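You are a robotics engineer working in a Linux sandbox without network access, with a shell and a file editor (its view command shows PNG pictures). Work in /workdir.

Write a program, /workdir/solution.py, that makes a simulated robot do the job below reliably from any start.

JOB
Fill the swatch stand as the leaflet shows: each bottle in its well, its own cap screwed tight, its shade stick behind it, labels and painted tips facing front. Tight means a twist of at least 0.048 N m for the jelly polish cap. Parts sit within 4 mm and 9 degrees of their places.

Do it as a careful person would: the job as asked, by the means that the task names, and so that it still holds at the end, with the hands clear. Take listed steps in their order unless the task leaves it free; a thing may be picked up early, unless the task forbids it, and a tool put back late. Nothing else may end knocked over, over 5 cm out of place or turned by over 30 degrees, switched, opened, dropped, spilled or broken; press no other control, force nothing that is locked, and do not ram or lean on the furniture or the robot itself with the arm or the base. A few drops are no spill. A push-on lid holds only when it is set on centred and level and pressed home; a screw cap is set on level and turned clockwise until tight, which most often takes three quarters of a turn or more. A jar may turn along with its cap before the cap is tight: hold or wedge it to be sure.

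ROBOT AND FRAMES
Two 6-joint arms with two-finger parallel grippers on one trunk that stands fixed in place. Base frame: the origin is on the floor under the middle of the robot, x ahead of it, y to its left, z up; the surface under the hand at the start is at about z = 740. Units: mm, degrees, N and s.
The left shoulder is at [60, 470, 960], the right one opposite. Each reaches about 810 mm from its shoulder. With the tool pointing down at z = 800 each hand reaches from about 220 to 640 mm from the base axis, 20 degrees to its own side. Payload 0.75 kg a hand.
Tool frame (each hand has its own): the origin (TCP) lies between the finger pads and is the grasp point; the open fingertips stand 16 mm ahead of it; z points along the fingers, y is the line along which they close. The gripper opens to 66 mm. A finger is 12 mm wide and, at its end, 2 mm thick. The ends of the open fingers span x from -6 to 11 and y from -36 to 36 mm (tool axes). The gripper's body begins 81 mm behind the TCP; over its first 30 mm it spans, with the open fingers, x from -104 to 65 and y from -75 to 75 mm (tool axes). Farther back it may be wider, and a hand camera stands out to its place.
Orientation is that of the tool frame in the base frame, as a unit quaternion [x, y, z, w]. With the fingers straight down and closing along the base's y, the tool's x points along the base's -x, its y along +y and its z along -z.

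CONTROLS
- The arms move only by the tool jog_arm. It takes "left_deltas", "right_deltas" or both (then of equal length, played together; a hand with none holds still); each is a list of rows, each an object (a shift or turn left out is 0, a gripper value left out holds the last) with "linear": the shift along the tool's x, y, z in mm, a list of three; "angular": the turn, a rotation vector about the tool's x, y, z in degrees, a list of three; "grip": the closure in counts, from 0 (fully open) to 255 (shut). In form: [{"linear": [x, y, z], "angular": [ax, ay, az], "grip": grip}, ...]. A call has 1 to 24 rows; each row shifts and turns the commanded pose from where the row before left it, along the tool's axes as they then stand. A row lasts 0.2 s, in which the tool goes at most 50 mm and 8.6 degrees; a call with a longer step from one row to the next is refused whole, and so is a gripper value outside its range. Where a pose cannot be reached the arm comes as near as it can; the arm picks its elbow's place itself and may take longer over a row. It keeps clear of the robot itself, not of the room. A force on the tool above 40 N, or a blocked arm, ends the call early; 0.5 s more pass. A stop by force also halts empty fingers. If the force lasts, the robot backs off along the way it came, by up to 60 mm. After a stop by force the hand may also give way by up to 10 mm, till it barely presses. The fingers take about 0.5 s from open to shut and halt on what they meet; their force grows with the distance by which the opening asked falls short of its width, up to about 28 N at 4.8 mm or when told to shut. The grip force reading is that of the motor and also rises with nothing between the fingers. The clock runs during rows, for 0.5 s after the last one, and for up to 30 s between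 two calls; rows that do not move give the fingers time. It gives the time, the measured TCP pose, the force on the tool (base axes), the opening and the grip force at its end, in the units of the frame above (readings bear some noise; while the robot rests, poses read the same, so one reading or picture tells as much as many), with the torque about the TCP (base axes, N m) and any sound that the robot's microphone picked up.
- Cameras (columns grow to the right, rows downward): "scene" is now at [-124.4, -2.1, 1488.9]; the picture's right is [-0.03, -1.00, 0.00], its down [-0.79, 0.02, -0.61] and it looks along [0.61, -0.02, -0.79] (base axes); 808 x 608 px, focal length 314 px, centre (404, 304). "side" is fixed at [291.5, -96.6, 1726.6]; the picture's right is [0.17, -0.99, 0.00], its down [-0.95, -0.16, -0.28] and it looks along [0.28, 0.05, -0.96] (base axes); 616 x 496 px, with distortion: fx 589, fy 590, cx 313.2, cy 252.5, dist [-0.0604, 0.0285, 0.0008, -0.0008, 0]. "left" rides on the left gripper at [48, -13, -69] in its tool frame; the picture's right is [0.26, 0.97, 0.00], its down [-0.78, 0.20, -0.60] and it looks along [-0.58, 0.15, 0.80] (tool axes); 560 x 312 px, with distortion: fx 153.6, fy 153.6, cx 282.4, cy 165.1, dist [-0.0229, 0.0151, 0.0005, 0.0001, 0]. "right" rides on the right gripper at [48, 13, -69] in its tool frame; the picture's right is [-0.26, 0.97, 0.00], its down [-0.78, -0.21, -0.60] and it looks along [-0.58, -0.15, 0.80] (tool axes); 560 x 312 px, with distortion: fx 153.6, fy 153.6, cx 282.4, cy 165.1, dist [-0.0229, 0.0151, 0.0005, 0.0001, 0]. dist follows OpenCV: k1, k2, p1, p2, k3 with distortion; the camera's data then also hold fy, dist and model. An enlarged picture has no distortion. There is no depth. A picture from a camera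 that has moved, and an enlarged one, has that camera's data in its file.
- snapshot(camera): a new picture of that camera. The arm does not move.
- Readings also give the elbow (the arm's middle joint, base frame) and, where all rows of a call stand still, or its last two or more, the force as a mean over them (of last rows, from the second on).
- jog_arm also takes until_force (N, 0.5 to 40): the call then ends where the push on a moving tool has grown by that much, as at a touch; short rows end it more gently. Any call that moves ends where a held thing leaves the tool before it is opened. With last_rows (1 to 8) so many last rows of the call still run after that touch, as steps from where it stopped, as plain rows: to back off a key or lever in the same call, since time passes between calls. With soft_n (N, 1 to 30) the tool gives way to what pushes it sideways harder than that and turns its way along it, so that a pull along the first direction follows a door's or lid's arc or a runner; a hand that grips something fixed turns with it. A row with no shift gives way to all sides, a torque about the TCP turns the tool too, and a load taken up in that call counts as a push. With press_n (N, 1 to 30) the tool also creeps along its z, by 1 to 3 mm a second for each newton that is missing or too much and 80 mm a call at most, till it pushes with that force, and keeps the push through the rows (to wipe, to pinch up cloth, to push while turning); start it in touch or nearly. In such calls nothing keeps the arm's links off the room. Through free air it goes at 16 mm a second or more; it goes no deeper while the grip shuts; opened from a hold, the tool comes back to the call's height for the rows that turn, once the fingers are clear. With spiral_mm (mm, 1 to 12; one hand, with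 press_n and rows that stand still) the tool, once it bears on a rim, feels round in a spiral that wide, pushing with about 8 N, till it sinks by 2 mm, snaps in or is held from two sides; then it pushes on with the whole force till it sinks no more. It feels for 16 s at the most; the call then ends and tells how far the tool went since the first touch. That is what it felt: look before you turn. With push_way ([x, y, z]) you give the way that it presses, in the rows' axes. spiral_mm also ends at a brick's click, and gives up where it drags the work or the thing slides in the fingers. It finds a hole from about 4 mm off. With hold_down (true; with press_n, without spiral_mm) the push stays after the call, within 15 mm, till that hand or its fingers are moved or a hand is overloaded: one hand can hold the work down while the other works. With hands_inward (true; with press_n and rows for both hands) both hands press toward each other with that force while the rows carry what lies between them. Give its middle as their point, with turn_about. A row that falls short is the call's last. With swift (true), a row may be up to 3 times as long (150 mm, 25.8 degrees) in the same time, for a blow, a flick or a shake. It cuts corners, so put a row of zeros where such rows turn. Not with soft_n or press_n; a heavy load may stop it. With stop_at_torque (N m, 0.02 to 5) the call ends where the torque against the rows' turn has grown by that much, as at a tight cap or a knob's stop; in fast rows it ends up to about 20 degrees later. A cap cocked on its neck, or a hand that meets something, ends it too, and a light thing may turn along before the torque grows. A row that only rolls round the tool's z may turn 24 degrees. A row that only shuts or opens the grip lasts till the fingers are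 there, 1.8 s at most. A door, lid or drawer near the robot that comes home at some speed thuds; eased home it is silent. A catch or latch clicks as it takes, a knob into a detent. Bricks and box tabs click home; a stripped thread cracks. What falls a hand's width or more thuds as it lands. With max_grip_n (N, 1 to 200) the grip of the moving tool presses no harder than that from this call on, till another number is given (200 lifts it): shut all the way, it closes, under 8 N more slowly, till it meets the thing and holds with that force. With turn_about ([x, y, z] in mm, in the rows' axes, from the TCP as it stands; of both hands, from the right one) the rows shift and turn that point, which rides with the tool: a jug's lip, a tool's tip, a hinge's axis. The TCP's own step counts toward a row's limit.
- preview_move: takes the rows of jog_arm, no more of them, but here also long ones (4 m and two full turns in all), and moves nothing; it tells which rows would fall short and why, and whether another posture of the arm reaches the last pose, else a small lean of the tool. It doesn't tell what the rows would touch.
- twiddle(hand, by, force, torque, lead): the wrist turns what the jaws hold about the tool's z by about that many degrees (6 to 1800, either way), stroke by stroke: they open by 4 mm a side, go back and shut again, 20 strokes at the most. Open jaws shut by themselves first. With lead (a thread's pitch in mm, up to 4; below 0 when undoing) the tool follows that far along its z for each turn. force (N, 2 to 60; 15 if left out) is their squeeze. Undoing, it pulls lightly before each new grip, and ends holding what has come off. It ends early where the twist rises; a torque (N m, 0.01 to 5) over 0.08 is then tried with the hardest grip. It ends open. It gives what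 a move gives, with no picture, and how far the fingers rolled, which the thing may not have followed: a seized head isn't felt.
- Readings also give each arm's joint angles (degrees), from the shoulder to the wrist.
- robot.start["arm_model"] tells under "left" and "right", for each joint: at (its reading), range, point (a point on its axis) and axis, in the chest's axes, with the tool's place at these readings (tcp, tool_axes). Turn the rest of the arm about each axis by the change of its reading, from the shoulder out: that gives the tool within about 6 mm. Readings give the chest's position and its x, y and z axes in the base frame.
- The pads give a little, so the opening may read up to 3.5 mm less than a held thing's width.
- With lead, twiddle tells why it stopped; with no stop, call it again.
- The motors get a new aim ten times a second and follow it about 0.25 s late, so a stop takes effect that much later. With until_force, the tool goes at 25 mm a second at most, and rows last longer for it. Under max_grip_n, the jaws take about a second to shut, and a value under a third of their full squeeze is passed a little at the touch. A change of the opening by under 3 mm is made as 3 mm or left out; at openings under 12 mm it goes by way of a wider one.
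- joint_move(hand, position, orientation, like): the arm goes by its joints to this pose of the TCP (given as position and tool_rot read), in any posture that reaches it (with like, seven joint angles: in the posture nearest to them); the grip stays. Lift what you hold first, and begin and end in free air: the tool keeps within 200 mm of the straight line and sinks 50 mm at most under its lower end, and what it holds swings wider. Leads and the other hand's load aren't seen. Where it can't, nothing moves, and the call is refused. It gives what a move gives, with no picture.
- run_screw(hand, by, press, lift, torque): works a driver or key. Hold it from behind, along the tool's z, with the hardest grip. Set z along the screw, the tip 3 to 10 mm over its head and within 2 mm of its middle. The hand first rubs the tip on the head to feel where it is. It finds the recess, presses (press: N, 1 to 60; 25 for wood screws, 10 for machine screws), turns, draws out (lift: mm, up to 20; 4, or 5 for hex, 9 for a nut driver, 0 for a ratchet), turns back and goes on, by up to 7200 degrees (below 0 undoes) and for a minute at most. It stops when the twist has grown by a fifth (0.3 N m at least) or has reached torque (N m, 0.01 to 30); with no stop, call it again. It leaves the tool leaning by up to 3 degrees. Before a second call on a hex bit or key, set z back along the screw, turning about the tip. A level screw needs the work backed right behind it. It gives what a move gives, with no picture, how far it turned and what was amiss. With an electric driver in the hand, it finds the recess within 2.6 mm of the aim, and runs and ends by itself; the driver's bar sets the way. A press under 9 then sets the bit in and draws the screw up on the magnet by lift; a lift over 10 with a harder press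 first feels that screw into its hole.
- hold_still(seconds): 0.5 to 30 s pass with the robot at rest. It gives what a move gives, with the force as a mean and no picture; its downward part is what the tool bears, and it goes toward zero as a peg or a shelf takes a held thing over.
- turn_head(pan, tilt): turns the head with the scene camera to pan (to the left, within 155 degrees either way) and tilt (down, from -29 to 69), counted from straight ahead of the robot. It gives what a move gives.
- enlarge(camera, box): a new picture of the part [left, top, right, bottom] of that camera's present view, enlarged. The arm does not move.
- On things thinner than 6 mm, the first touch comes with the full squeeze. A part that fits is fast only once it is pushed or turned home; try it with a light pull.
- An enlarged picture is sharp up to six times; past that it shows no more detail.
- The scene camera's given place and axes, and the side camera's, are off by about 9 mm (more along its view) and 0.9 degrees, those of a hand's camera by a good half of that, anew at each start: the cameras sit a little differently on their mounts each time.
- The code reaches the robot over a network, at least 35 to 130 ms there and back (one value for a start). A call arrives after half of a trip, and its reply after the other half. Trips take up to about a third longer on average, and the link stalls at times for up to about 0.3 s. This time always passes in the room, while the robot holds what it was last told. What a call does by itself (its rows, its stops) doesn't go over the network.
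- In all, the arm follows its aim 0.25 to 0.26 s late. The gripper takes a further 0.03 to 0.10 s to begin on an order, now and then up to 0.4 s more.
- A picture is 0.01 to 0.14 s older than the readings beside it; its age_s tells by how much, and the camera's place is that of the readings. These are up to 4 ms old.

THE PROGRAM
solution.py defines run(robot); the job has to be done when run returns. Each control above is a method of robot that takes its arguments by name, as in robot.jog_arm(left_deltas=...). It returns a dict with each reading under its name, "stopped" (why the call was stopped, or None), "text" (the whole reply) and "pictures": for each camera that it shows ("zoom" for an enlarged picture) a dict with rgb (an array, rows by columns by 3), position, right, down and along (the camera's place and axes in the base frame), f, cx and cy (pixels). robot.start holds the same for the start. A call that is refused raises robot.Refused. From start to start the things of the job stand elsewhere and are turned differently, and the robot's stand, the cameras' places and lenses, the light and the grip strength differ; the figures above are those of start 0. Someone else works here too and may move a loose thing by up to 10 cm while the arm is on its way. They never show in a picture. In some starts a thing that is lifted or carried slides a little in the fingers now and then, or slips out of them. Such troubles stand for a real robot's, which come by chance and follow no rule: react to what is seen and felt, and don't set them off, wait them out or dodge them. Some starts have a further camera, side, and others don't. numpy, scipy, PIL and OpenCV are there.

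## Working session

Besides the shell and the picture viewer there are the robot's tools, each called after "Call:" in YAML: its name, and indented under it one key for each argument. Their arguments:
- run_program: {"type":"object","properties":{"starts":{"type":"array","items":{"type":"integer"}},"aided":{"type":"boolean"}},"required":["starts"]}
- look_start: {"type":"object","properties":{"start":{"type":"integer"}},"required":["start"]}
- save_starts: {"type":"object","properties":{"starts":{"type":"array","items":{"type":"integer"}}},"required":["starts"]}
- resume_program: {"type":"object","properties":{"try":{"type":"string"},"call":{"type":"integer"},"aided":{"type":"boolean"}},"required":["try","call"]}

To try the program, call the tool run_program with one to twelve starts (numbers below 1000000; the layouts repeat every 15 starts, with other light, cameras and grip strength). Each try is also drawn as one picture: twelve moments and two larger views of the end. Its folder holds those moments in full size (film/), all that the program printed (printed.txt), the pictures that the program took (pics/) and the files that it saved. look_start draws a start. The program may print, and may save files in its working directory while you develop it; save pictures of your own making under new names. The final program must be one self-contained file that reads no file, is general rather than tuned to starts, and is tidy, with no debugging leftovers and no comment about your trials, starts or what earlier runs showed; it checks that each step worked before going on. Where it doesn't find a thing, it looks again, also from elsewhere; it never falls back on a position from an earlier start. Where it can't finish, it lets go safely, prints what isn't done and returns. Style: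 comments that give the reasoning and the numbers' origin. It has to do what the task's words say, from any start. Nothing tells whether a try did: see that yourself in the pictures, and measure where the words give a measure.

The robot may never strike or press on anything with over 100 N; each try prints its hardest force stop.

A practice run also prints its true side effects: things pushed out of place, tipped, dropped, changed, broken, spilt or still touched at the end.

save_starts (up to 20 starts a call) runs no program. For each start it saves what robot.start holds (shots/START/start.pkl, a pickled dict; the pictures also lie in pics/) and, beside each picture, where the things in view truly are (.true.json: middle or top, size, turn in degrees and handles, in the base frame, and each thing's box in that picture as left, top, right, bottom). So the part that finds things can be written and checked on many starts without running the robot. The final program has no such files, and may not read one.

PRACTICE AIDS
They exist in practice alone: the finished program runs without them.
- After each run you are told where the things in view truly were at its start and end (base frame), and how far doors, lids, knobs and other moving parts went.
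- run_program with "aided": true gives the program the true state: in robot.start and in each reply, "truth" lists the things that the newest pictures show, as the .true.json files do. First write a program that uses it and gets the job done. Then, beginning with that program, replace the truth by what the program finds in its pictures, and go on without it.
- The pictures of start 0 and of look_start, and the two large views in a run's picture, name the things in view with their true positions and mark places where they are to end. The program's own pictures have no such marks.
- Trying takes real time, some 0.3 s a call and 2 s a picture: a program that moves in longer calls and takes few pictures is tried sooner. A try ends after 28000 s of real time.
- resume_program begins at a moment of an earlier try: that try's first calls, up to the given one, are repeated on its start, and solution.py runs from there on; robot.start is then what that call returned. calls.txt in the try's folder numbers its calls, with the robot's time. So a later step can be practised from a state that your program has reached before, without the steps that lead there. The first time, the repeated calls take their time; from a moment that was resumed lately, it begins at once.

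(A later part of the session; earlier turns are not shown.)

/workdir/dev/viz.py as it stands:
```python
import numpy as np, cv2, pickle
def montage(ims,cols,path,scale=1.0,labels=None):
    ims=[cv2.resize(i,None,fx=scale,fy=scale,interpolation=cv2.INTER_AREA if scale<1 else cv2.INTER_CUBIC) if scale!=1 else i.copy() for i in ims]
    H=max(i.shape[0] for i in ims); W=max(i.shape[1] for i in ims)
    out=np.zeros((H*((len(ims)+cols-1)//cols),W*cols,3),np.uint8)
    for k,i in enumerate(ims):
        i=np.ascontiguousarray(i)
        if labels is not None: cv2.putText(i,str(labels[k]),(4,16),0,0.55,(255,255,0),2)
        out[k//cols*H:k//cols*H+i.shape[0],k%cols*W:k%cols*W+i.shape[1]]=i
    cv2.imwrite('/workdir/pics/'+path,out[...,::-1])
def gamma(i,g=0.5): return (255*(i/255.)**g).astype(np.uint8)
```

```bash
cd /workdir && cat src/e_world.py
```

```text
# --------------------------------------------------------------------------------------
# What the robot knows of the table, and how it looks at it
# --------------------------------------------------------------------------------------
FLIP = pose(turn(180 * Z))
FOUND, GOOD, SURE = 0.35, 0.65, 0.8     # merits (0 to 1) with which a thing counts as found, and so on
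CLOSE = 230         # the focal length at which a hand's camera shows a whole part and the stand
INK = 0.15          # strokes at least this deep are print
CREEP = spread(0.2, 0.15)       # how far a part may move from one look to the next
# Doubts of a part's place in the hand, in the tool's axes: just taken, and after a slide. The pads
# leave it freest to turn about the line along which they close.
TAKEN, SLID = ((1.5, 3, 1.5), (0.8, 1, 0.8)), ((3, 7, 3), (3, 0.7, 3))


class World:
    def __init__(self, robot):
        self.belief = Belief()
        self.arms = [Arm(robot, self.belief, name) for name in ('left', 'right')]
        self.head = Body(self.belief)
        self.eye = Camera(robot, 'scene', self.head, HERE)
        self.kit = kit = Kit(self.belief)
        bottles = [Bottle(kit, shade) for shade in range(6)]
        self.parts = (bottles + [Cap(kit, shade, bottles[shade]) for shade in range(6)]
                      + [Stick(kit, shade) for shade in range(6)])
        self.clutter = []

    def obstacles(self, *without):
        """(solid, pose) of the blocks and of the parts that are not in a hand."""
        bodies = self.kit.blocks + [part for part in self.parts if part.at_rest]
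        return [shape for body in bodies if body not in without for shape in body.shapes]

    def fences(self):
        """(solid, pose) of what else the hands have to keep off."""
        return [(solid, HERE) for solid in self.clutter + [LEAFLET]] + [(PLATFORM, self.arms[0].base.pose)]

    def screens(self, view, *without):
        """(solid, pose) of all that may be in a view's way."""
        screens = self.obstacles(*without)
        for arm in self.arms:
            screens += finger_shapes(arm.tool, arm.hand.opening, FINGER_ENDS, FINGER_ROOTS)
            if arm.camera is not view.camera:
                screens += [(solid, arm.tool) for solid in PALM]
            if arm.load and arm.load not in without:
                screens += arm.load.shapes
        return screens

    # ---- learning from a view
    def fit(self, view, body):
        """Lay a body's outline onto a view's edges, and correct the belief by that. Gives the
        share of the outline that was found."""
        belief, frame, eye = self.belief, body.pose, view.pose
        before, pivot = belief.save(), apply(frame, body.middle)
        rates = body.rates(pivot) - view.camera.rates(pivot)
        doubt = rates @ belief.doubt @ rates.T + spread(0.002, 0.005)
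        gain = belief.doubt @ rates.T @ np.linalg.inv(doubt)

        def take_in(twist):
            for _ in range(2):      # the second time for what is not linear
                seen = eye @ inverse(view.pose) @ body.pose
                belief.correct(gain @ twist_between(seen, motion(twist, pivot) @ frame, body.middle))

        def marks_at(twist):
            take_in(twist)
            screens = self.screens(view, *[body] * (body in self.parts))
            marks = moved(eye @ inverse(view.pose), body.marks(view, screens))
            belief.restore(before)
            return marks

        twist, doubt_after, share = align(view, marks_at, pivot, doubt)
        take_in(twist)
        belief.doubt -= gain @ (doubt - doubt_after) @ gain.T
        return share

    def choose(self, trials, least=FOUND):
        """Go through trials, each of which changes the belief and yields a merit, till one is sure.
        The best one's belief is kept and its merit given; none below least counts."""
        before = self.belief.save()
        best, kept = 0.0, before
        for merit in trials:
            if merit > max(best, least):
                best, kept = merit, self.belief.save()
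            self.belief.restore(before)
            if best >= SURE:
                break
        self.belief.restore(kept)
        return best

    def locate(self, view):
        """Learn from the blocks' outlines where the camera is and where they are. The block that
        shows most goes first. Gives the share found of each block that is in view."""
        def trials(block):
            block.loosen(sliding(0.02, 0.1) * (block is not self.kit.mat))
            yield self.fit(view, block)
            block.loosen(sliding(1.5, 5))       # it was shoved, or the camera is far off
            view.camera.bearer.loosen(spread(0.6, 3))
            yield 0.85 * self.fit(view, block)

        screens = self.screens(view)
        counts = {block: len(block.marks(view, screens)) for block in self.kit.loose}
        return {block: self.choose(trials(block), 0.45)
                for block in sorted(counts, key=counts.get, reverse=True) if counts[block] >= 15}

    def hand_view(self, arm, part=None):
        """Look with a hand's camera, at a part and what is below it if one is given."""
        if part:
            corners = np.vstack([apply(frame, solid.corners) for solid, frame in part.shapes])
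            view = arm.camera.look(CLOSE, np.vstack([corners + 8 * Z, corners - 20 * Z]))
        else:
            view = arm.camera.look()
        self.locate(view)
        return view

    # ---- the kit
    def find_kit(self):
        """Find the kit anywhere on the table before the robot, and set the frame by it."""
        view = self.eye.look(600)
        told = camera_pose(view.picture)
        self.head.move_to(self.belief, shift((-550, 0, TABLE_Z - 740)) @ told)      # the table is at about 740
        marks = visible_marks(view, [block.solids[0] for block in self.kit.loose], HERE, [])
        self.head.move_to(self.belief, inverse(sweep(view, marks, 0 * Z, 210)) @ self.head.pose)
        self.head.loosen(spread(0.7, 8))        # the camera's told pose is off by about that
        self.head.loosen(sliding(1, 4), 0 * Z)
        for block in self.kit.loose[1:]:
            block.loosen(sliding(0.3, 1))
        shares = self.locate(view)
        if min(shares.get(block, 0) for block in self.kit.loose[:2]) < 0.5:
            raise Trouble('the kit is not in sight')
        kit = told @ inverse(view.pose)
        for arm in self.arms:
            arm.base.move_to(self.belief, inverse(pose(turn(yaw_of(kit) * Z), kit[:3, 3])))     # the kit is level
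            arm.base.loosen(spread((0.2, 0.2, 1), 15), 0 * Z)
        bare = view.project(grid(range(-200, -110, 10), range(-200, 200, 10), [TABLE_Z]))[0]
        self.eye.grey = np.median(view.sample(bare), 0)

    def find_blocks(self, view):
        """See that the blocks are where they were, and search round any that is not."""
        def trials(block):
            marks = visible_marks(view, block.solids + block.patches, block.pose, [])
            block.move_to(block.bearer, sweep(view, marks, apply(block.pose, block.middle), 110) @ block.pose)
            block.loosen(sliding(1.5, 3))
            yield self.fit(view, block)

        for block, share in self.locate(view).items():
            if share < 0.5:
                self.choose(trials(block), GOOD)

    def find_clutter(self, view):
        """Fence in the big coloured things beside the kit. On the side that faces the camera,
        which is the kit's side, their outline in the picture is their outline on the table."""
        ground = view.on_level(view.pixels, TABLE_Z)
        beside = (abs(ground[..., 1]) > 312) | (ground[..., 0] < MAT_FRONT - 2)
        near = (abs(ground[..., 1]) < 560) & (ground[..., 0] > -260) & (ground[..., 0] < 150)
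        coloured = ((view.colours[1] != 0) & beside & near).astype(np.uint8)
        coloured = cv2.morphologyEx(coloured, cv2.MORPH_OPEN, np.ones((17, 17)))    # 27 mm: no part
        count, labels = cv2.connectedComponents(coloured)
        self.clutter = []
        for label in range(1, count):
            outline = cv2.convexHull(ground[labels == label][:, :2].astype(np.float32))
            outline = cv2.approxPolyDP(outline, 2, True)[:, 0]
            self.clutter.append(Solid([(x, y, z) for x, y in outline for z in (TABLE_Z, 60)], spacing=6))

    def calibrate_camera(self, arm):
        """Find the camera's true place on the hand from the fingers' outlines at three openings,
        and the table's colour. The hand must be over the bare table."""
        def trials():
            arm.camera.loosen(spread(1.0, (4, 4, 8), arm.camera.pose[:3, :3]))
            shares = []
            for width in (66, 40, 20):
                arm.open_to(width)
                view = arm.camera.look(340, apply(arm.tool, [5 * Z]))
                shares.append(self.fit(view, arm.hand))
                if width == 66:
                    grey = np.percentile(view.picture['rgb'].reshape(-1, 3), 75, axis=0)
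            arm.camera.grey = grey
            arm.camera.scale_doubt(0)
            yield min(shares)

        return self.choose(trials(), GOOD)

    # ---- judging a part's pose
    def ink(self, part, view, frame):
        """How deep the strokes are where a part's number should be (0 to 1); None if out of sight."""
        points, eye = apply(frame, part.printed[0]), view.pose[:3, 3]
        if (unit(eye - points[0]) @ frame[:3, :3] @ part.printed[1] < 0.3 or not view.shows(points).all()
                or hidden(eye, points, self.screens(view, part)).mean() > 0.3):
            return None
        values = view.sample(view.project(points)[0]).mean(1)
        picture = values.reshape(len(np.unique(part.printed[0][:, 1])), -1)
        paper = cv2.morphologyEx(picture, cv2.MORPH_CLOSE, np.ones((7, 7)))
        return float(np.percentile(1 - picture / np.maximum(paper, 1), 85))

    def read_label(self, part, view):
        """A bottle has the same outline from behind: turn its pose round if the label says so."""
        if isinstance(part, Bottle) and not part.is_at(part.goal):
            front, back = self.ink(part, view, part.pose), self.ink(part, view, part.pose @ FLIP)
            if front is not None and front < INK or back is not None and back > INK:
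                part.lay(part.pose @ FLIP, 0.3)

    def paint(self, part, view, strict=False):
        """Where a view has a part's colour. The navy stand has the hue of Ice, but less chroma."""
        chroma, shades = view.colours
        mask = shades == part.shade
        if strict and part.shade == 2:
            mask &= (chroma > 24) | ~view.cover(self.kit.stand.shapes)
        return mask.astype(np.float32)

    def rims(self, part, view, frame, screens):
        """Pixels 1.3 mm inside and outside of the outline of a part's painted solids."""
        marks = visible_marks(view, part.solids[-2:], frame, screens, True)
        pixels, normals = view.normals(marks)
        offsets = normals * 1.3 * view.focal / view.project(marks[:, :1])[1]
        return pixels - offsets, pixels + offsets

    def likeness(self, part, view, mask, frame):
        """How far (0 to 1) a view has a part's colour and number where a pose has them."""
        inside = self.rims(part, view, frame, self.screens(view, part))[0]
        if len(inside) < 20 or not view.shows(apply(frame, part.painted), 20):
            return 0.0
        painted = view.sample(inside, view.cover([(solid, frame) for solid in part.stickers]).astype(np.float32)) < 0.1
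        likeness = view.sample(inside, mask) @ painted / max(painted.sum(), 15)
        if isinstance(part, Stick) or (isinstance(part, Cap) and not part.shade):
            inks = [ink for turned in (HERE, FLIP) if (ink := self.ink(part, view, frame @ turned)) is not None]
            likeness *= 0.4 if inks and max(inks) < INK else 1
        return likeness

    def merit(self, part, view, mask):
        """Fit a part at rest to a view, and tell how sure it then is that it's there."""
        share = self.fit(view, part)
        self.read_label(part, view)
        if not any(map(part.is_at, part.seat_poses)) and gap(part.shapes, self.obstacles(part), 0) < -3:
            return 0.0
        # Grey is everywhere, so for a white part the outline counts twice.
        return share ** (1 if part.shade else 2) * self.likeness(part, view, mask, part.pose)

    # ---- searching for parts
    def unlike_surroundings(self, part, view, scale):
        """How far (0 to 1) each pixel stands out from the bare table, mat or block that it is on."""
        grey, result = view.image.mean(2), np.zeros(view.image.shape[:2], np.float32)
        taken = view.cover(self.screens(view, part, *self.kit.blocks) + [(solid, HERE) for solid in self.clutter])
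        taken |= view.on_level(view.pixels, TABLE_Z)[..., 0] > LEAFLET.corners[:, 0].min()
        for block in self.kit.blocks[::-1]:
            region = view.cover(block.shapes) | (block is self.kit.table)
            bare = cv2.erode((region & ~taken).astype(np.float32), np.ones((int(5 * scale),) * 2))
            usual, share = (cv2.blur(image, (int(70 * scale),) * 2) for image in (grey * bare, bare))
            usual /= share + 1e-6
            # On a dark top white is lighter; on a light one its shaded side is darker.
            result += bare * (np.where(usual > 110, abs(grey - usual), grey - usual) / 20).clip(0, 1)
            taken |= region
        return result

    def guesses(self, part, view, mask, rests):
        """The likeliest poses of a part in these rests, under the blobs of its colour that no other
        part explains."""
        scale = view.focal / np.linalg.norm(view.pose[:3, 3] - view.on_level(view.size / 2, MAT_Z))
        mask = mask * ~view.cover([shape for other in self.parts for shape in other.shapes
                                   if other is not part and other.shade == part.shade])
        if not part.shade:
            mask = mask * self.unlike_surroundings(part, view, scale)
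        blobs = cv2.GaussianBlur(mask, (0, 0), 5 * scale) - cv2.blur(mask, (int(60 * scale),) * 2)
        peaks = np.argwhere((blobs > 0.15) & (blobs == cv2.dilate(blobs, np.ones((int(14 * scale),) * 2))))
        nudges = grid(range(-8, 9, 2), range(-8, 9, 2), [0])[:, None, :2] * scale
        fences, guesses = self.clutter + [LEAFLET], []
        for pixel, rest, block in product(peaks[np.argsort(-blobs[tuple(peaks.T)])][:10, ::-1],
                                          rests, self.kit.blocks[:4]):
            height = apply(part.resting(rest, part.painted, Z, block.top), part.painted)[2]
            over = view.on_level(pixel, height)
            if self.kit.block_under(over) is not block or min(fence.distance(over) for fence in fences) < -5:
                continue
            tried = []
            for yaw in range(0, 180 if rest[2, 2] > 0.9 else 360, 15):
                frame = part.resting(turn(yaw * Z) @ rest, part.painted, over, block.top)
                inside, outside = self.rims(part, view, frame, [])
                if len(inside) >= 25:
                    fits = (view.sample(inside + nudges, mask) - view.sample(outside + nudges, mask)).mean(1)
                    nudge = view.on_level(pixel + nudges[fits.argmax(), 0], height) - over
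                    tried.append((fits.max(), shift(nudge) @ frame))
            guesses += sorted(tried, key=lambda guess: -guess[0])[:3]
        return [frame for fit, frame in sorted(guesses, key=lambda guess: -guess[0])[:12] if fit > 0.15]

    def track(self, part, view):
        """Trials of a part at rest where it last was."""
        mask = self.paint(part, view)
        part.loosen(CREEP)
        yield self.merit(part, view, mask)
        part.lay(part.pose, 1.6)
        yield 0.9 * self.merit(part, view, mask)

    def search(self, part, views, rests):
        """Trials of a part where it last was and in its free seats or, given rests, anywhere."""
        for view in views:
            mask = self.paint(part, view, True)
            if rests:
                guesses = self.guesses(part, view, mask, rests)
            else:
                if part.bearer and view.shows(apply(part.pose, part.painted), 20):
                    yield from self.track(part, view)
                guesses = [seat for seat in part.seat_poses if not any(other.is_at(seat) for other in self.parts)]
            for guess in guesses:
                if self.likeness(part, view, mask, guess) > FOUND:
                    part.lay(guess)
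                    yield self.merit(part, view, mask)

    def find(self, parts, views):
        """Find parts in views, trying the likelier things first. White comes last, since it is
        told from its surroundings only once the rest is known. A part that was seen from near by
        to be in its place needs less to be believed there."""
        merits = {}
        for part in sorted(parts, key=lambda part: not part.shade):
            placed = part.is_at(part.goal)
            merits[part] = self.choose(self.search(part, views, None), FOUND / (2 if placed else 1))
            if not merits[part]:
                part.move_to(None)
            elif placed and part.is_at(part.goal):
                merits[part] += 1
        for rests in (slice(1), slice(1), slice(1, None)):      # twice, since parts hide each other
            for part in [part for part, merit in merits.items() if merit < GOOD]:
                least = max(1.25 * merits[part], FOUND)
                merits[part] = self.choose(self.search(part, views, part.rests[rests]), least) or merits[part]
        return merits

    def survey(self):
        """Find the blocks and all loose parts with the head's camera; the arms must be parked.
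        What is not on the mat or near it is looked for all round it."""
        view = self.eye.look(600)
        self.find_blocks(view)
        self.find_clutter(view)
        views, wanted = [], [part for part in self.parts if part.at_rest or not part.bearer]
        for places in (grid([20], (220, 0, -240), [0]), grid((-170, 20), (420, 150, -150, -420), [0])):
            for place in places:
                views.append(self.eye.look(1600, [place]))
                self.locate(views[-1])
            self.find(wanted, views)
            wanted = [part for part in wanted if not part.bearer]
            if not wanted:
                break

    # ---- following a part from near by
    def watch(self, part, arm, anew=False):
        """Look at a part at rest with a hand's camera, and correct its place. Looked at anew, it
        may turn out to lie otherwise or elsewhere."""
        view = self.hand_view(arm, part)
        if not (self.find([part], [view])[part] if anew else self.choose(self.track(part, view))):
            raise Trouble(f'{part.name} is not where it was thought to be')
        return view

    def watch_load(self, arm):
        """Look at what a hand holds, and correct its place in the hand. Earlier looks count on,
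        since they may have shown what is now hidden, unless a slide fits clearly better."""
        def trials():
            slid = spread(*SLID, arm.tool[:3, :3])
            for doubt, weight in ((CREEP, 1), (slid, 0.9), (9 * slid, 0.82)):
                part.loosen(doubt, apply(arm.tool, PINCH))
                yield weight * self.fit(view, part)

        part = arm.load
        view = self.hand_view(arm, part)
        if not self.choose(trials()):
            raise Trouble(f'{part.name} does not show in the {arm.name} hand')
        return view
```

```bash
cd /workdir && cat src/f_plan.py src/g_work.py
```

```text
# --------------------------------------------------------------------------------------
# Planning: which arm takes a part, how, and where it is handed on
# --------------------------------------------------------------------------------------
SLACK = 13          # how much wider than a part the fingers open
LEG = 4             # the cost of one more carry
HAND_CORNERS = np.vstack([apply(frame, solid.corners) for solid, frame in hand_shapes(HERE, 30)])


def penalty(value, good, least):
    """A cost that grows as a value falls from good to least. Up to 3 below that it is a last resort."""
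    lack = np.maximum(least - value, 0)
    return np.where(lack > 3, np.inf, 3 * (np.maximum(good - value, 0) / (good - least)) ** 2 + 4 * lack)


def strain(arm, tools):
    """The cost of tool poses for an arm. The straighter its elbow, the less evenly it moves."""
    return penalty(arm.reserve(tools), 16, 0) + penalty(arm.joints_for(tools)[..., 2], 70, 17) * 1.5


def next_step(world, part):
    """The first step of the cheapest way to bring a part to its goal: the arm, the part's pose,
    the grasp, and whether that pose is the goal.

    Neither arm reaches all wells, and a turned part can't go in as it is taken, so a way may lead
    over stages. A step costs the more the nearer the arm comes to its joints' limits and the hand
    to other things; the latter is slow to work out, so that is done only along the way that
    looks best.
    """
    arms, mat = world.arms, world.kit.mat.pose
    holder = next((arm for arm in arms if arm.load is part), None)
    places = [(part.goal, 0)] + [(mat @ place, cost) for place, cost in part.stages(arms[0].base.pose[1, 3])]
    grasps = list(part.grasps)
    if holder:
        grasps.append(Grasp(inverse(part.place), holder.hand.opening, np.inf, part.final_grip))
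    else:
        places.append((part.pose, np.inf))
    frames = np.array([place for place, _ in places])[:, None] @ np.array(part.spins)
    tools = frames[:, :, None] @ np.array([grasp.tool for grasp in grasps])
    place_costs, grasp_costs = np.array([cost for _, cost in places]), np.array([grasp.cost for grasp in grasps])
    costs = np.array([strain(arm, tools) for arm in arms])          # arm, place, spin, grasp
    costs[:, (tools[..., 2, :3] @ HAND_CORNERS.T).min(-1) + tools[..., 2, 3] < TABLE_Z - 3] = np.inf
    costs[:, 0, :, [not grasp.final for grasp in grasps]] = np.inf
    others, checked = world.obstacles(part) + world.fences(), {}

    def crowding(place, spin, grasp):
        room = gap(hand_shapes(tools[place, spin, grasp], grasps[grasp].width + SLACK), others)
        if place and place_costs[place] < np.inf:       # a stage has to be free of all but table and mat
            room = min(room, gap([(solid, frames[place, spin]) for solid in part.solids], others[2:]) - 3)
        return penalty(room, 10, 0)

    while True:
        least, values = costs.min(2), np.r_[0, np.full(len(places) - 1, np.inf)]
        for _ in range(3):
            setting = least + (values + place_costs)[:, None]
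            taking = least + (setting.min(1) + grasp_costs + LEG)[:, None]
            values[1:] = taking.min((0, 2))[1:]
        steps, place = [], len(places) - 1
        while place and len(steps) < 8:
            if holder and not steps:
                arm, grasp = arms.index(holder), len(grasps) - 1
            else:
                arm, grasp = np.unravel_index(taking[:, place].argmin(), taking[:, place].shape)
                steps.append((arm, place, grasp))
            place = setting[arm, :, grasp].argmin()
            steps.append((arm, place, grasp))
            if setting[arm, place, grasp] == np.inf or least[steps[0]] == np.inf:
                raise Trouble(f'there is no way to bring {part.name} to its place')
        steps = [(arm, (place, costs[arm, place, :, grasp].argmin(), grasp)) for arm, place, grasp in steps]
        fresh = {step for _, step in steps} - checked.keys()
        if not fresh:
            arm, (place, spin, grasp) = steps[0]
            return arms[arm], frames[place, spin], grasps[grasp], place == 0
        for step in fresh:
            checked[step] = crowding(*step)
            costs[(slice(None), *step)] += checked[step]


# --------------------------------------------------------------------------------------
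# The work
# --------------------------------------------------------------------------------------
CARRYING_GRIP = 24
# The pads slip on a cap at about 0.0075 N m for each newton of grip, so this grip tightens it to
# some twice what is asked, and to no more. A cap is taken as tight at half as much again as the
# 0.048 N m asked, which covers the noise of the reading.
TURNING_GRIP, TIGHT = 16, 0.072
# Where to aim, in tolerances, when a part misses its hole.
SEEKING = np.array([(0, 0), (0, 0), (-2, 0), (2, 0), (0, 0), (0, 1.5), (0, -1.5), (-4, 0), (4, 0)])


def way_out(tool):
    """The direction in which a hand comes and goes: back and up."""
    return unit(1.5 * Z - tool[:3, 2])


def backed(tool, distance):
    return shift(distance * way_out(tool)) @ tool


class Job:
    def __init__(self, robot):
        self.robot, self.world = robot, World(robot)
        self.arms, self.kit, self.finished = self.world.arms, self.world.kit, set()

    # ---- getting about
    def room(self, arm, tool):
        """The gap between a hand with its load and all else."""
        movers = hand_shapes(tool, arm.hand.opening)
        if arm.load:
            movers += [(solid, tool @ arm.load.place) for solid in arm.load.solids]
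        return gap(movers, self.world.obstacles() + self.world.fences())

    def travel(self, arm, end):
        """Swing to a tool pose, rising on the way as far as is needed to clear everything."""
        def raised(joints, height):
            tool = arm.tool_at(joints)
            tool = above(tool, max(height - tool[2, 3], 0))
            back = unit((apply(arm.base.pose, shoulder_of(arm.side)) - tool[:3, 3]) * (1, 1, 0))
            pulled = [arm.joints_for(shift(pull * back) @ tool) for pull in range(0, 130, 10)]
            return next((j for j in pulled if j[2] > min(joints[2], 35) - 1), pulled[-1]).clip(LOWEST, HIGHEST)

        def shortfall(stops):
            """How far the way falls short of a gap that widens to 18 mm away from its ends."""
            tools = [arm.tool_at(a + share * (b - a)) for a, b in zip([arm.joints] + stops, stops)
                     for share in np.linspace(0, 1, 2 + int(abs(b - a).max() / 3))]
            ends = [(tool[:3, 3], self.room(arm, tool)) for tool in (tools[0], tools[-1])]
            return max(min(18, *(room + 0.2 * np.linalg.norm(tool[:3, 3] - point) for point, room in ends))
                       - self.room(arm, tool) for tool in tools)

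        end, best = arm.joints_for(end).clip(LOWEST, HIGHEST), (np.inf, None)
        for height in (None, 80, 110, 140, 180, 220):
            stops = [end]
            if height:
                stops = [raised(joints, height) for joints in (arm.joints, end)
                         if arm.tool_at(joints)[2, 3] < height] + stops
            best = min(best, (shortfall(stops), stops), key=lambda way: way[0])
            if best[0] < 1.5:
                break
        arm.swing(*best[1])

    def park(self, but=None):
        """Take the arms aside, out of each other's way and of the head's view."""
        for arm in self.arms:
            if arm is not but and abs(arm.joints - arm.parked).max() > 8:
                self.travel(arm, arm.tool_at(arm.parked))

    def look_round(self):
        self.park()
        self.world.survey()

    def begin(self):
        """Find everything, and learn from a few postures over the kit how the arms misread."""
        for arm in self.arms:
            arm.wake()
        self.robot.turn_head(pan=0, tilt=48)
        self.world.find_kit()
        self.world.survey()
        for arm in self.arms:
            for y in (250, 150, 330):
                self.travel(arm, arm.base.pose @ hand_pose((310, arm.side * y, 875), 0, -15))
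                if self.world.calibrate_camera(arm):
                    break
            for x, y, z, yaw, tilt in ((-70, 110, 140, 0, 10), (-40, 70, 110, 0, 35),
                                       (-60, 130, 100, -35, 25), (-40, 220, 110, 10, 20)):
                self.travel(arm, hand_pose((x, arm.side * y, z), arm.side * yaw, tilt))
                self.world.hand_view(arm)
            self.park()

    # ---- taking and putting
    def take(self, part):
        """Take a part and lift it clear; or return at once if a closer look changes the plan."""
        arm, frame, grasp, _ = next_step(self.world, part)
        planned, tool = part.pose, inverse(part.pose) @ frame @ grasp.tool
        self.park(but=arm)
        arm.open_to(grasp.width + SLACK)
        self.travel(arm, backed(part.pose @ tool, 48))
        self.world.watch(part, arm, True)
        if np.linalg.norm(twist_between(planned, part.pose, part.middle) * (0.6, 0.6, 0.6, 1, 1, 1)) > 12:
            return
        arm.run_up(backed(part.pose @ tool, 20), PINCH, 22 * way_out(arm.tool))
        self.world.watch(part, arm)
        for _ in range(3):
            arm.run_up(part.pose @ tool, PINCH, 16 * way_out(arm.tool))
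            self.world.watch(part, arm)
            if np.linalg.norm(twist_between(arm.tool, part.pose @ tool, PINCH)[3:] * (1, 1, 0.6)) < 1.5:
                break
        arm.shut(CARRYING_GRIP)
        if not grasp.width - 4 < arm.hand.opening < grasp.width + 2.5:
            raise Trouble(f'the fingers shut to {arm.hand.opening:.0f} mm on {part.name}, not to {grasp.width:.0f}')
        self.disturb(part.bearer)
        part.move_to(arm.hand, part.pose)
        part.loosen(spread(*TAKEN, arm.tool[:3, :3]), apply(arm.tool, PINCH))
        part.final_grip = grasp.final
        self.finished.discard(part)
        arm.line(above(arm.tool, part.lift), 4)
        self.world.watch_load(arm)

    def disturb(self, block):
        """A block that has been pushed on may have slid."""
        if block in self.kit.loose[1:]:
            block.loosen(sliding(0.25, 0.8))

    def release(self, arm, frame):
        arm.load.lay(frame)
        arm.open_to(arm.hand.opening + SLACK)

    def lower(self, arm, frame, stride=3.0):
        """Bring the load to a pose. Where it meets something, each mm too far presses with 0.7 N."""
        arm.line(frame @ inverse(arm.load.place), stride)

    def hover(self, arm, frame, point, tolerance, tries):
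        """Bring the load to a pose in free air, with most care for one point of it."""
        place = arm.load.place
        arm.settle(frame @ inverse(place), apply(place, point), 14 * Z, tolerance, tries)

    def enter(self, arm, spin, point, mouth):
        """Lead a point of the load into the mouth of its goal: line it up just over that, and sink."""
        def height():
            return apply(part.pose, point)[2] - mouth

        def over(aside, lift):
            goal = part.goal @ spin
            arc = arm.own_rates(apply(goal, point))[3:, 1]      # the way that it will sink
            return shift(np.r_[aside, mouth - apply(goal, point)[2]] + lift * arc / arc[2]) @ goal

        part = arm.load
        self.hover(arm, over((0, 0), 5), point, 99, 1)
        self.world.watch_load(arm)
        for aside in SEEKING * part.tolerance:
            self.hover(arm, over(aside, 2.5), point, np.r_[part.tolerance, 4], 4)
            for _ in range(2):
                if height() > -2.5:
                    arm.sink(apply(part.pose, point), height() + 4)
            self.disturb(self.kit.stand)
            self.world.watch_load(arm)
            if height() < -2:
                return
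            arm.sink(apply(part.pose, point), -7)
        raise Trouble(f'{part.name} does not go in')

    def insert(self, arm, spin):
        """Lead the load into its goal, mouth by mouth, and press it down."""
        part = arm.load
        for point, mouth in part.entries:
            self.enter(arm, spin, point, mouth)
        for height in (-1, -4):
            if part.pose[2, 3] > part.goal[2, 3] + 2.5:
                self.lower(arm, above(part.goal @ spin, height), 2.5)
        if part.pose[2, 3] > part.goal[2, 3] + 6:
            raise Trouble(f'{part.name} does not go all the way down')

    def put(self, part):
        """Carry a held part to its goal or to a stage, let go, and see that it stays there."""
        arm, target, _, final = next_step(self.world, part)
        spin = inverse(part.goal) @ target
        self.travel(arm, above(target, part.lift + 8 if final else 20) @ inverse(part.place))
        view = self.world.watch_load(arm)
        if final:
            if isinstance(part, Cap):
                self.world.choose(self.world.track(part.bottle, view))
            self.insert(arm, spin)
            self.release(arm, part.goal)
            part.loosen(spread(0, (0, 0, 2)))
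        else:
            for height, tries in ((7, 1), (3, 3)):
                self.hover(arm, above(target, height), part.middle, (2, 2, 3), tries)
                self.world.watch_load(arm)
            arm.sink(apply(part.pose, part.middle), (part.pose - target)[2, 3] + 2)
            self.release(arm, part.pose)
        arm.line(backed(arm.tool, 22))
        self.world.watch(part, arm)
        arm.line(backed(arm.tool, 26), 10)
        if part.is_at(part.goal) and part.pose[2, 3] < part.goal[2, 3] + 3 and not isinstance(part, Cap):
            self.finished.add(part)

    def set_down(self, arm):
        """Leave a load that can't be brought to its place on the bare table."""
        part, spot = arm.load, apply(arm.base.pose, (350, arm.side * 150, 0))
        place = part.resting(part.pose[:3, :3], part.middle, spot, TABLE_Z)
        self.travel(arm, above(place, 25) @ inverse(part.place))
        self.lower(arm, place)
        self.release(arm, place)
        arm.line(backed(arm.tool, 45))

    # ---- screwing
    def plan_strokes(self, cap):
        """The arm, the grasp and the first and last yaw of the best stroke of up to 120 degrees. A
        long one saves time, but one that strains the arm would drag the stand about."""
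        others, best = self.world.obstacles(cap, cap.bottle) + self.world.fences(), (-np.inf,)
        yaws = np.arange(150, -151, -10)
        for arm, tilt in product(self.arms, (20, 28, 36, 44, 52)):
            grasp = grasp_of(21, 0, tilt)
            tools = [pose(turn(yaw * Z), cap.goal[:3, 3]) @ grasp for yaw in yaws]
            costs = [cost if cost < 5 and gap(hand_shapes(tool, 16.4 + SLACK), others, 8) > 5 else np.inf
                     for tool, cost in zip(tools, strain(arm, np.array(tools)))]
            for first, steps in product(range(len(yaws) - 4), range(4, 13)):
                run = costs[first:first + steps + 1]
                merit = 10 * len(run) - tilt / 2 - 30 * max(run) - abs(yaws[first] - 5 * len(run)) / 20
                if merit > best[0]:
                    best = merit, arm, grasp, yaws[first], yaws[first + len(run) - 1]
        if len(best) == 1:
            raise Trouble(f'there is no room to turn {cap.name}')
        return best[1:]

    def twist(self, arm):
        """The torque with which a hand turns clockwise about the vertical. It is read about the
        tool's own axis, since only that joint has little friction."""
        torques = []
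        for _ in range(3):
            arm.read(self.robot.hold_still(seconds=0.5))
            torques.append(arm.torque)
        return np.mean(torques, 0) @ arm.reading[:3, 2] / arm.reading[2, 2]

    def tighten(self, cap):
        """Turn a cap stroke by stroke till the fingers slip on it twice with enough torque.
        The well holds the bottle."""
        def tool(yaw, offset=0):
            return pose(turn(yaw * Z), cap.goal[:3, 3] + offset) @ grasp

        def stroke(start, end, offsets):
            arm.follow([arm.joints_for(tool(start + share * (end - start), offsets(share)))
                        for share in eased(3 + int(abs(end - start) / 9))])

        def grip(yaw, force):
            arm.settle(tool(yaw), PINCH, 16 * Z, (1.2, 1.2, 2.5))
            arm.shut(force)
            if not 13 < arm.hand.opening < 18:
                raise Trouble(f'the fingers missed {cap.name}')

        def let_go():
            arm.open_to(16.4 + SLACK)
            self.disturb(self.kit.stand)
            cap.lay(cap.goal)
            bottle.lay(bottle.goal)
            bottle.loosen(sliding(8, 0))

        def bottle_yaw():
            """Look, with the fingers open round the cap or over it."""
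            self.world.choose(self.world.track(bottle, self.world.watch(cap, arm)))
            return yaw_of(inverse(bottle.goal) @ bottle.pose)

        bottle = cap.bottle
        arm, grasp, first, last = self.plan_strokes(cap)
        self.park(but=arm)
        arm.open_to(16.4 + SLACK)
        self.travel(arm, tool(first, 30 * Z))
        firm = 0
        for turned in range(first - last, 1500, first - last):      # the thread has about a turn and a half
            bottle_yaw()
            grip(first, TURNING_GRIP if turned < 900 else 28)
            # Aiming lower follows the thread. Aiming at where the stand first stood keeps it there.
            push = np.r_[(WELLS[cap.shade] - bottle.goal[:3, 3])[:2].clip(-2, 2), -1.5]
            stroke(first, last, lambda share: share * push)
            firm = firm + 1 if turned > 200 and self.twist(arm) > TIGHT else 0
            if firm == 2:
                break
            let_go()
            stroke(last, first, lambda share: 16 * min(5 * share, 1) * Z)
        else:
            raise Trouble(f'{cap.name} does not get tight')
        # The bottle has been turned to the end of its play in the well: turn it back to the middle.
        yaw, askew = last, -8
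        for tries_left in (3, 2, 1, 0):
            stroke(yaw, yaw - askew, lambda share: 0)
            let_go()
            yaw, askew = yaw - askew, bottle_yaw()
            if abs(askew) < 3.5 or not tries_left:
                break
            grip(yaw, TURNING_GRIP)
        arm.line(above(arm.tool, 30))
        if abs(askew) > 7:
            raise Trouble(f'{bottle.name} does not face front')
        self.finished.add(cap)

    # ---- the whole
    def done(self, part):
        return part.is_at(part.goal) and part in self.finished

    def hunt(self, part):
        """Look from above, with the hands' cameras, for a part that the head can't see."""
        for arm in self.arms:
            self.park(but=arm)
            for x, y in product((-30, -150), (330, 200, 70)):
                self.travel(arm, hand_pose((x, arm.base.pose[1, 3] + arm.side * y, 150), 0, 0))
                self.world.find([part], [self.world.hand_view(arm)])
                if part.bearer:
                    return
        raise Trouble(f'{part.name} is not in sight')

    def recover(self):
        """After a mishap: let go of nothing that is truly held, get clear, and look afresh."""
        for arm in self.arms:
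            arm.jog([{}])
            if arm.load and arm.hand.opening < 5:
                arm.load.move_to(None)
            if not arm.load:
                arm.open_to(min(arm.hand.opening + SLACK, 36))
            if arm.tool[2, 3] < 130:
                arm.line(above(arm.tool, 40), 4)
        self.look_round()

    def advance(self, part):
        """Do the next step that a part needs."""
        if not part.bearer:
            self.hunt(part)
        elif not part.at_rest:
            self.put(part)
        elif isinstance(part, Cap) and part.is_at(part.goal):
            self.tighten(part)
        else:
            self.take(part)

    def finish(self, part):
        """Bring a part to its place, and after a mishap try again from how things then are."""
        mishaps, upset = 0, False
        for _ in range(24):
            try:
                if upset:
                    self.recover()
                upset = False
                if self.done(part) or mishaps > 4 or isinstance(part, Cap) and not self.done(part.bottle):
                    break
                self.advance(part)
            except Trouble as trouble:
                print(f'Trying again, since {trouble}.')
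                mishaps, upset = mishaps + 1, True
                if mishaps in (2, 4):       # the grip may be to blame
                    part.final_grip = False
                if mishaps > 6:
                    raise
        for arm in self.arms:
            if arm.load:
                self.set_down(arm)

    def work(self):
        self.begin()
        for _ in range(2):
            for part in self.world.parts:
                self.finish(part)
            self.look_round()
            if all(map(self.done, self.world.parts)):
                break


def run(robot):
    job = Job(robot)
    try:
        job.work()
    except (Trouble, robot.Refused) as trouble:
        print(f'Stopped, since {trouble}.')
    left = [part.name for part in job.world.parts if not job.done(part)]
    print('Not done: ' + ', '.join(left) if left else 'The stand is filled and the caps are tight.')
```

```bash
cd /workdir && cat dev/devlib.py dev/lib.py dev/sum.sh dev/mon.py
```

```text
# ---------------- development aids ----------------
import pickle,time,traceback,functools,os
np.set_printoptions(precision=1,suppress=True,linewidth=200)
LOG=open('out.txt','w'); NPIC=[0]; T0=time.time(); R=[None]; FITS=[]; JOB=[None]
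LIMIT=dict(troubles=4,real=5400)
NUDGES=[]
class Abort(BaseException): pass
def P(*a):
    if NUDGES: print('   nudge',*NUDGES,file=LOG); NUDGES.clear()
    print(*[('%.2f'%x if isinstance(x,(float,np.floating)) else x) for x in a],file=LOG,flush=True)
_print=print
def print(*a,**k):
    if 'file' in k: return _print(*a,**k)
    P('PRINT',*a)
    if str(a[0]).startswith('Trying'):
        LIMIT['troubles']-=1
        if LIMIT['troubles']<0: raise Abort
    else: _print(*a,**k)
def draw(im,view,pts,col):
    for u in view.project(pts)[0]:
        if np.all(abs(u)<5000): cv2.circle(im,tuple(np.round(u*16).astype(int)),8,col,-1,cv2.LINE_AA,4)
def lean(T): return np.r_[T[:3,3],T[:2,2]/RAD,yaw_of(T)] if T[2,2]>.9 else np.r_[T[:3,3],T[:3,2]*100,T[2,0]*100]
def save(w,view,tag,parts=(),kit=True):
    im=(255*(view.image.clip(0,255)/255)**.7).astype(np.uint8)
    if kit:
        sc=w.screens(view)
        for b in w.kit.loose: draw(im,view,b.marks(view,sc)[::2,0],(255,255,0))
    for p in parts:
        if p.bearer: draw(im,view,p.marks(view,w.screens(view,p))[:,0],(255,0,0) if p.shade==5 else (0,255,0))
    if view.camera is not w.eye: im=np.ascontiguousarray(im[::-1,::-1])
    cv2.putText(im,f'{NPIC[0]} {tag}',(4,16),0,.5,(255,0,0),2)
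    cv2.imwrite(f'v{NPIC[0]:03d}.jpg',im[...,::-1],[cv2.IMWRITE_JPEG_QUALITY,93])
    pickle.dump(dict(picture=view.picture,camera=view.camera.name,tag=tag,state=getattr(view,'before',None) or state(w),truth=R[0].truth),open(f'v{NPIC[0]:03d}.pkl','wb'))
    NPIC[0]+=1; return NPIC[0]-1
class Proxy:
    def __init__(s,robot,calls=0): s._r=robot; s.calls=calls; s.start=robot.start; s.Refused=robot.Refused; s.truth=None; s.clock=0; s.pics=0
    def __getattr__(s,k):
        def f(**kw):
            if time.time()-T0>LIMIT['real'] or os.path.exists('/workdir/STOP'): raise Abort
            r=getattr(s._r,k)(**kw); s.calls+=1; s.pics+=k in('enlarge','snapshot')
            if r.get('truth') and k in('enlarge','snapshot'): s.truth=r['truth']
            if 'left_position' in r: s.last=r
            s.clock=r.get('clock',s.clock)
            snd=[l for l in r.get('text','').split('\n') if 'sound' in l or 'heard' in l or 'short' in l]
            if r.get('stopped') or snd: P('   !!',s.calls,k,r.get('stopped'),snd,r.get('left_joint angles'),r.get('right_joint angles'))
            return r
        return f
def things(t):
    if isinstance(t,dict): t=t.get('things',None) or [x for v in t.values() if isinstance(v,(list,dict)) for x in things(v)]
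    return t or []
def true_thing(p):
    c=[t for t in things(R[0].truth) if p.name.split()[0] in t['name']]
    if not c or not p.bearer: return None,None
    m=apply(p.pose,{'b':20,'c':4.3,'s':50}[p.name[0]]*Z)+ORIGIN
    t=min(c,key=lambda t:np.linalg.norm(np.array(t['centre'])-m)); return t,np.array(t['centre'])-m
def truth_of(w,p):
    t,e=true_thing(p)
    return 'TRUE-est %s y%s t%s'%(e,t.get('yaw'),t.get('tilt')) if t else ''
try: K=int(os.getcwd().split('start')[-1].split('_')[0])
except Exception: K=0
ORIGIN=np.array([583.5 if K%15 in(3,12,13,14) else 533.5,-98 if K%15==11 else -48,772])
def state(w):
    B=w.belief.bodies; idx=lambda b:None if b is None else -1 if b is w.belief else B.index(b)
    return dict(calls=R[0].calls,doubt=w.belief.doubt.copy(),bodies=[(idx(b.bearer),b.place) for b in B],
        extra=[{k:v for k,v in b.__dict__.items() if k in('joints','ways','surplus','aim','reading','opening','grey','final_grip','torque','mode')} for b in B],
        clutter=[c.corners for c in w.clutter],tight=[B.index(c) for c in JOB[0].finished] if JOB[0] else [])
def put_state(w,d):
    B=w.belief.bodies; w.clutter=[Solid(c,spacing=6) for c in d['clutter']]
    for b,x in zip(B,d['extra']): b.__dict__.update(x)
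    w.belief.restore((d['doubt'],[(None if i is None else w.belief if i<0 else B[i],p) for i,p in d['bodies']]))
    if JOB[0]: JOB[0].finished={B[i] for i in d['tight']}
def wrap(cls,name):
    def deco(f):
        g=getattr(cls,name); setattr(cls,name,lambda *a,**k:f(g,*a,**k))
    return deco
@wrap(Job,'__init__')
def _(g,j,*a): g(j,*a); JOB[0]=j
@wrap(World,'fit')
def _(g,w,*a):
    r=g(w,*a); FITS.append('%.2f'%r); return r
@wrap(World,'locate')
def _(g,w,v):
    v.before=state(w); v.shares=g(w,v); return v.shares
def shares(w,v): return ''.join('%d'%min(9,v.shares[b]*10) if b in v.shares else '.' for b in w.kit.loose)
@wrap(World,'hand_view')
def _(g,w,arm,*a):
    T=arm.tool; v=g(w,arm,*a); w.lastview=v; v.twist=twist_between(T,arm.tool); FITS.clear()
    if not a: P('  cal',save(w,v,'cal'),shares(w,v),v.twist,'bias',arm.place,'base',lean(inverse(arm.base.pose)),'stand',lean(w.kit.stand.pose)[[0,1,5]])
    return v
def seen(g,w,p,tag,*a):
    T=p.pose
    try: return g(w,*a)
    finally:
        v=w.lastview; P('  %s'%tag,save(w,v,tag+' '+p.name,[p]),'#%d'%R[0].calls,'kit %s %.1f'%(shares(w,v),np.linalg.norm(v.twist[3:])),'/'.join(FITS),*(('d',twist_between(T,p.pose),'at',lean(p.pose),truth_of(w,p)) if p.bearer else ()))
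@wrap(World,'watch')
def _(g,w,p,*a): return seen(g,w,p,'see',p,*a)
@wrap(World,'watch_load')
def _(g,w,arm): return seen(g,w,arm.load,'held',arm)
@wrap(World,'find')
def _(g,w,parts,views):
    m=g(w,parts,views)
    if views[0].camera is not w.eye: return m
    P('FIND','#%d'%R[0].calls,[save(w,v,'scene',w.parts) for v in views if not hasattr(v,'saved') and not setattr(v,'saved',1)],' '.join('%s%s:%s'%(p.name[0],p.shade+1,'-' if not p.bearer else '%.0f'%(10*m[p]-.5)+('' if any(p.is_at(s) for s in p.seat_poses) else str(lean(p.pose).round().astype(int)))) for p in parts),'blocks',*[lean(b.pose)[[0,1,5]] for b in w.kit.loose]); return m
@wrap(World,'calibrate_camera')
def _(g,w,arm):
    T=arm.camera.place; r=g(w,arm); P('mount',arm.name,r,twist_between(T,arm.camera.place)); return r
_next=next_step
def next_step(w,p,*a):
    t=time.process_time(); r=_next(w,p,*a); arm,T,g,fin=r; tool=T@g[0]
    P(' plan',arm.name,'tilt %.0f'%(math.acos(-tool[2,2])/RAD),'res %.0f elbow %.0f'%(arm.reserve(tool),arm.joints_for(tool)[2]),lean(T).round(),'final' if fin else '','cpu %.1f'%(time.process_time()-t)); return r
def checkpoint(j):
    pickle.dump(dict(state(j.world),pics={c:{**x,'rgb':x['rgb'][:,:,:1]*0} for c,x in R[0].start['pictures'].items()},start={k:v for k,v in R[0].start.items() if k.startswith(('left','right'))}),open(f'ck{R[0].calls}.pkl','wb'))
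def step(name):
    @wrap(Job,name)
    def _(g,j,*a,**k):
        checkpoint(j)
        P(name.upper(),*[x.name for x in a if isinstance(x,Part)],k or '','#%d clock %.0f real %.0f cpu %.0f'%(R[0].calls,R[0].clock,time.time()-T0,time.process_time()),'stand',lean(j.kit.stand.pose)[[0,1,5]]); return g(j,*a,**k)
for n in('take','put','tighten','recover','look_round','hunt','set_down'): step(n)
@wrap(Job,'lower')
def _(g,j,arm,T,stride=3.):
    g(j,arm,T,stride); P('  lower',twist_between(T,arm.load.pose),'at',arm.load.pose[:3,3])
@wrap(Job,'enter')
def _(g,j,arm,spin,point,mouth):
    j.entry=point,mouth; n=R[0].calls
    try: return g(j,arm,spin,point,mouth)
    finally: P('  ENTERED' ,R[0].calls-n); j.entry=None
RUNS=[]
@wrap(Arm,'run_up')
def _(g,arm,tool,point,away):
    s0=arm.surplus; g(arm,tool,point,away); NUDGES.append('(%.1f %.1f %.0f)'%tuple(twist_between(tool,arm.tool,point)[3:]))
    RUNS.append((arm.side,arm.joints,arm.joints-arm.joints_for(tool),s0,arm.ways)); pickle.dump(RUNS,open('runs.pkl','wb'))
@wrap(Arm,'sink')
def _(g,arm,pt,depth):
    g(arm,pt,depth); p=arm.load
    if getattr(JOB[0],'entry',None):
        point,mouth=JOB[0].entry; o=apply(p.pose,point)-np.r_[apply(p.goal,point)[:2],mouth]
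        NUDGES.append('%s(%.1f %.1f %.1f)'%('v' if depth>0 else '^',*o))
@wrap(Job,'twist')
def _(g,j,arm):
    r=g(j,arm); P('  twist %.3f'%r,'#%d'%R[0].calls,arm.hand.opening,R[0].last[arm.name+'_grip_force'],apply(arm.tool,PINCH)); return r
@wrap(Job,'plan_strokes')
def _(g,j,cap):
    r=g(j,cap); P(' strokes',r[0].name,'tilt %.0f'%(math.acos(-r[1][2,2])/RAD),r[2],r[3]); return r
@wrap(Arm,'shut')
def _(g,arm,f):
    g(arm,f)
    if f!=TURNING_GRIP: P('  shut',arm.hand.opening,R[0].last[arm.name+'_grip_force'])
_run=run
def run(robot):
    R[0]=Proxy(robot)
    if RESUME:
        d=pickle.load(open('/workdir/runs/'+RESUME,'rb')); robot.start['pictures']=d['pics']; R[0].calls=d['calls']
        @wrap(Job,'begin')
        def _(g,j): put_state(j.world,d)
    try: _run(R[0])
    except Abort: P('ABORT'); _print('ABORT')
    except Exception: P(traceback.format_exc()); _print('CRASH')
    P('END #%d clock %.0f real %.0f cpu %.0f pics %d'%(R[0].calls,R[0].clock,time.time()-T0,time.process_time(),R[0].pics))
import glob,pickle,sys,time,os
for _f in sorted(glob.glob('/workdir/src/[a-y]_*.py')): exec(compile(open(_f).read(),_f,'exec'))
from viz import *
np.set_printoptions(precision=2,suppress=True,linewidth=200)
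def draw(im,view,marks,col=(0,255,0),sc=1):
    for u in view.project(marks[:,0] if marks.ndim==3 else marks)[0]:
        if np.all(abs(u)<5000): cv2.circle(im,tuple(np.round(((u+.5)*sc-.5)*16).astype(int)),10,col,-1,cv2.LINE_AA,4)
    return im
def rgb(v,g=.7): return gamma(v.image,g)
def lean(T): return np.r_[T[:3,3],T[:2,2]/RAD,yaw_of(T)] if T[2,2]>.9 else np.r_[T[:3,3],T[:3,2]*100,T[2,0]*100]
def origin(k): return np.array([583.5 if k%15 in(3,12,13,14) else 533.5,-98 if k%15==11 else -48,772])
class Rb0:
    start=pickle.load(open('/workdir/shots/0/start.pkl','rb'))
def put_state(w,d):
    B=w.belief.bodies; w.clutter=[Solid(c,spacing=6) for c in d['clutter']]
    for b,x in zip(B,d['extra']): b.__dict__.update(x)
    w.belief.restore((d['doubt'],[(None if i is None else w.belief if i<0 else B[i],p) for i,p in d['bodies']]))
def rundir(r): return sorted(glob.glob('/workdir/runs/'+r+'*'))[-1]
def load(r,n,w=None):
    d=pickle.load(open('%s/v%03d.pkl'%(rundir(r),n),'rb')); w=w or World(Rb0); put_state(w,d['state'])
    v=View(d['picture'],{'scene':w.eye,'left':w.arms[0].camera,'right':w.arms[1].camera}[d['camera']]); v.d=d; return w,v
def loadck(r,n):
    w=World(Rb0); put_state(w,pickle.load(open('%s/ck%d.pkl'%(rundir(r),n),'rb'))); return w
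#!/bin/bash
# sum.sh RUN : short summary of each start of a run
cd /workdir/runs; for d in $1*; do echo; echo "== $d"; grep -E "^(TAKE|PUT|TIGHTEN|PRINT|END|SET|HUNT|ABORT|Traceback|  ENTERED|   !!)" $d/out.txt | awk '{ if ($1=="TAKE"||$1=="PUT"||$1=="TIGHTEN") { if (!q) printf " %s%s%s%s", substr($1,1,2), substr($2,1,1), substr($3,2,1), (FULL?$5:"") } else if ($1=="ENTERED") printf "(%s)",$2; else if ($1=="!!") { if (n++<3) print "\n" substr($0,1,130) } else print "\n" substr($0,1,130) }' FULL=$2; done
import sys,glob,cv2
from viz import *
d=sorted(glob.glob('/workdir/runs/'+sys.argv[1]+'*'))[-1]; ids=[]
for a in sys.argv[2].split(','):
    ids+=list(range(int(a.split('-')[0]),int(a.split('-')[1])+1)) if '-' in a else [int(a)]
ims=[cv2.imread(f'{d}/v{i:03d}.jpg') for i in ids]; ims=[i[...,::-1] for i in ims if i is not None]
H=min(i.shape[0] for i in ims); ims=[cv2.resize(i,None,fx=H/i.shape[0],fy=H/i.shape[0],interpolation=cv2.INTER_AREA) for i in ims]
montage(ims,int(sys.argv[3]) if len(sys.argv)>3 else 3,'a.png',float(sys.argv[4]) if len(sys.argv)>4 else 1)
```

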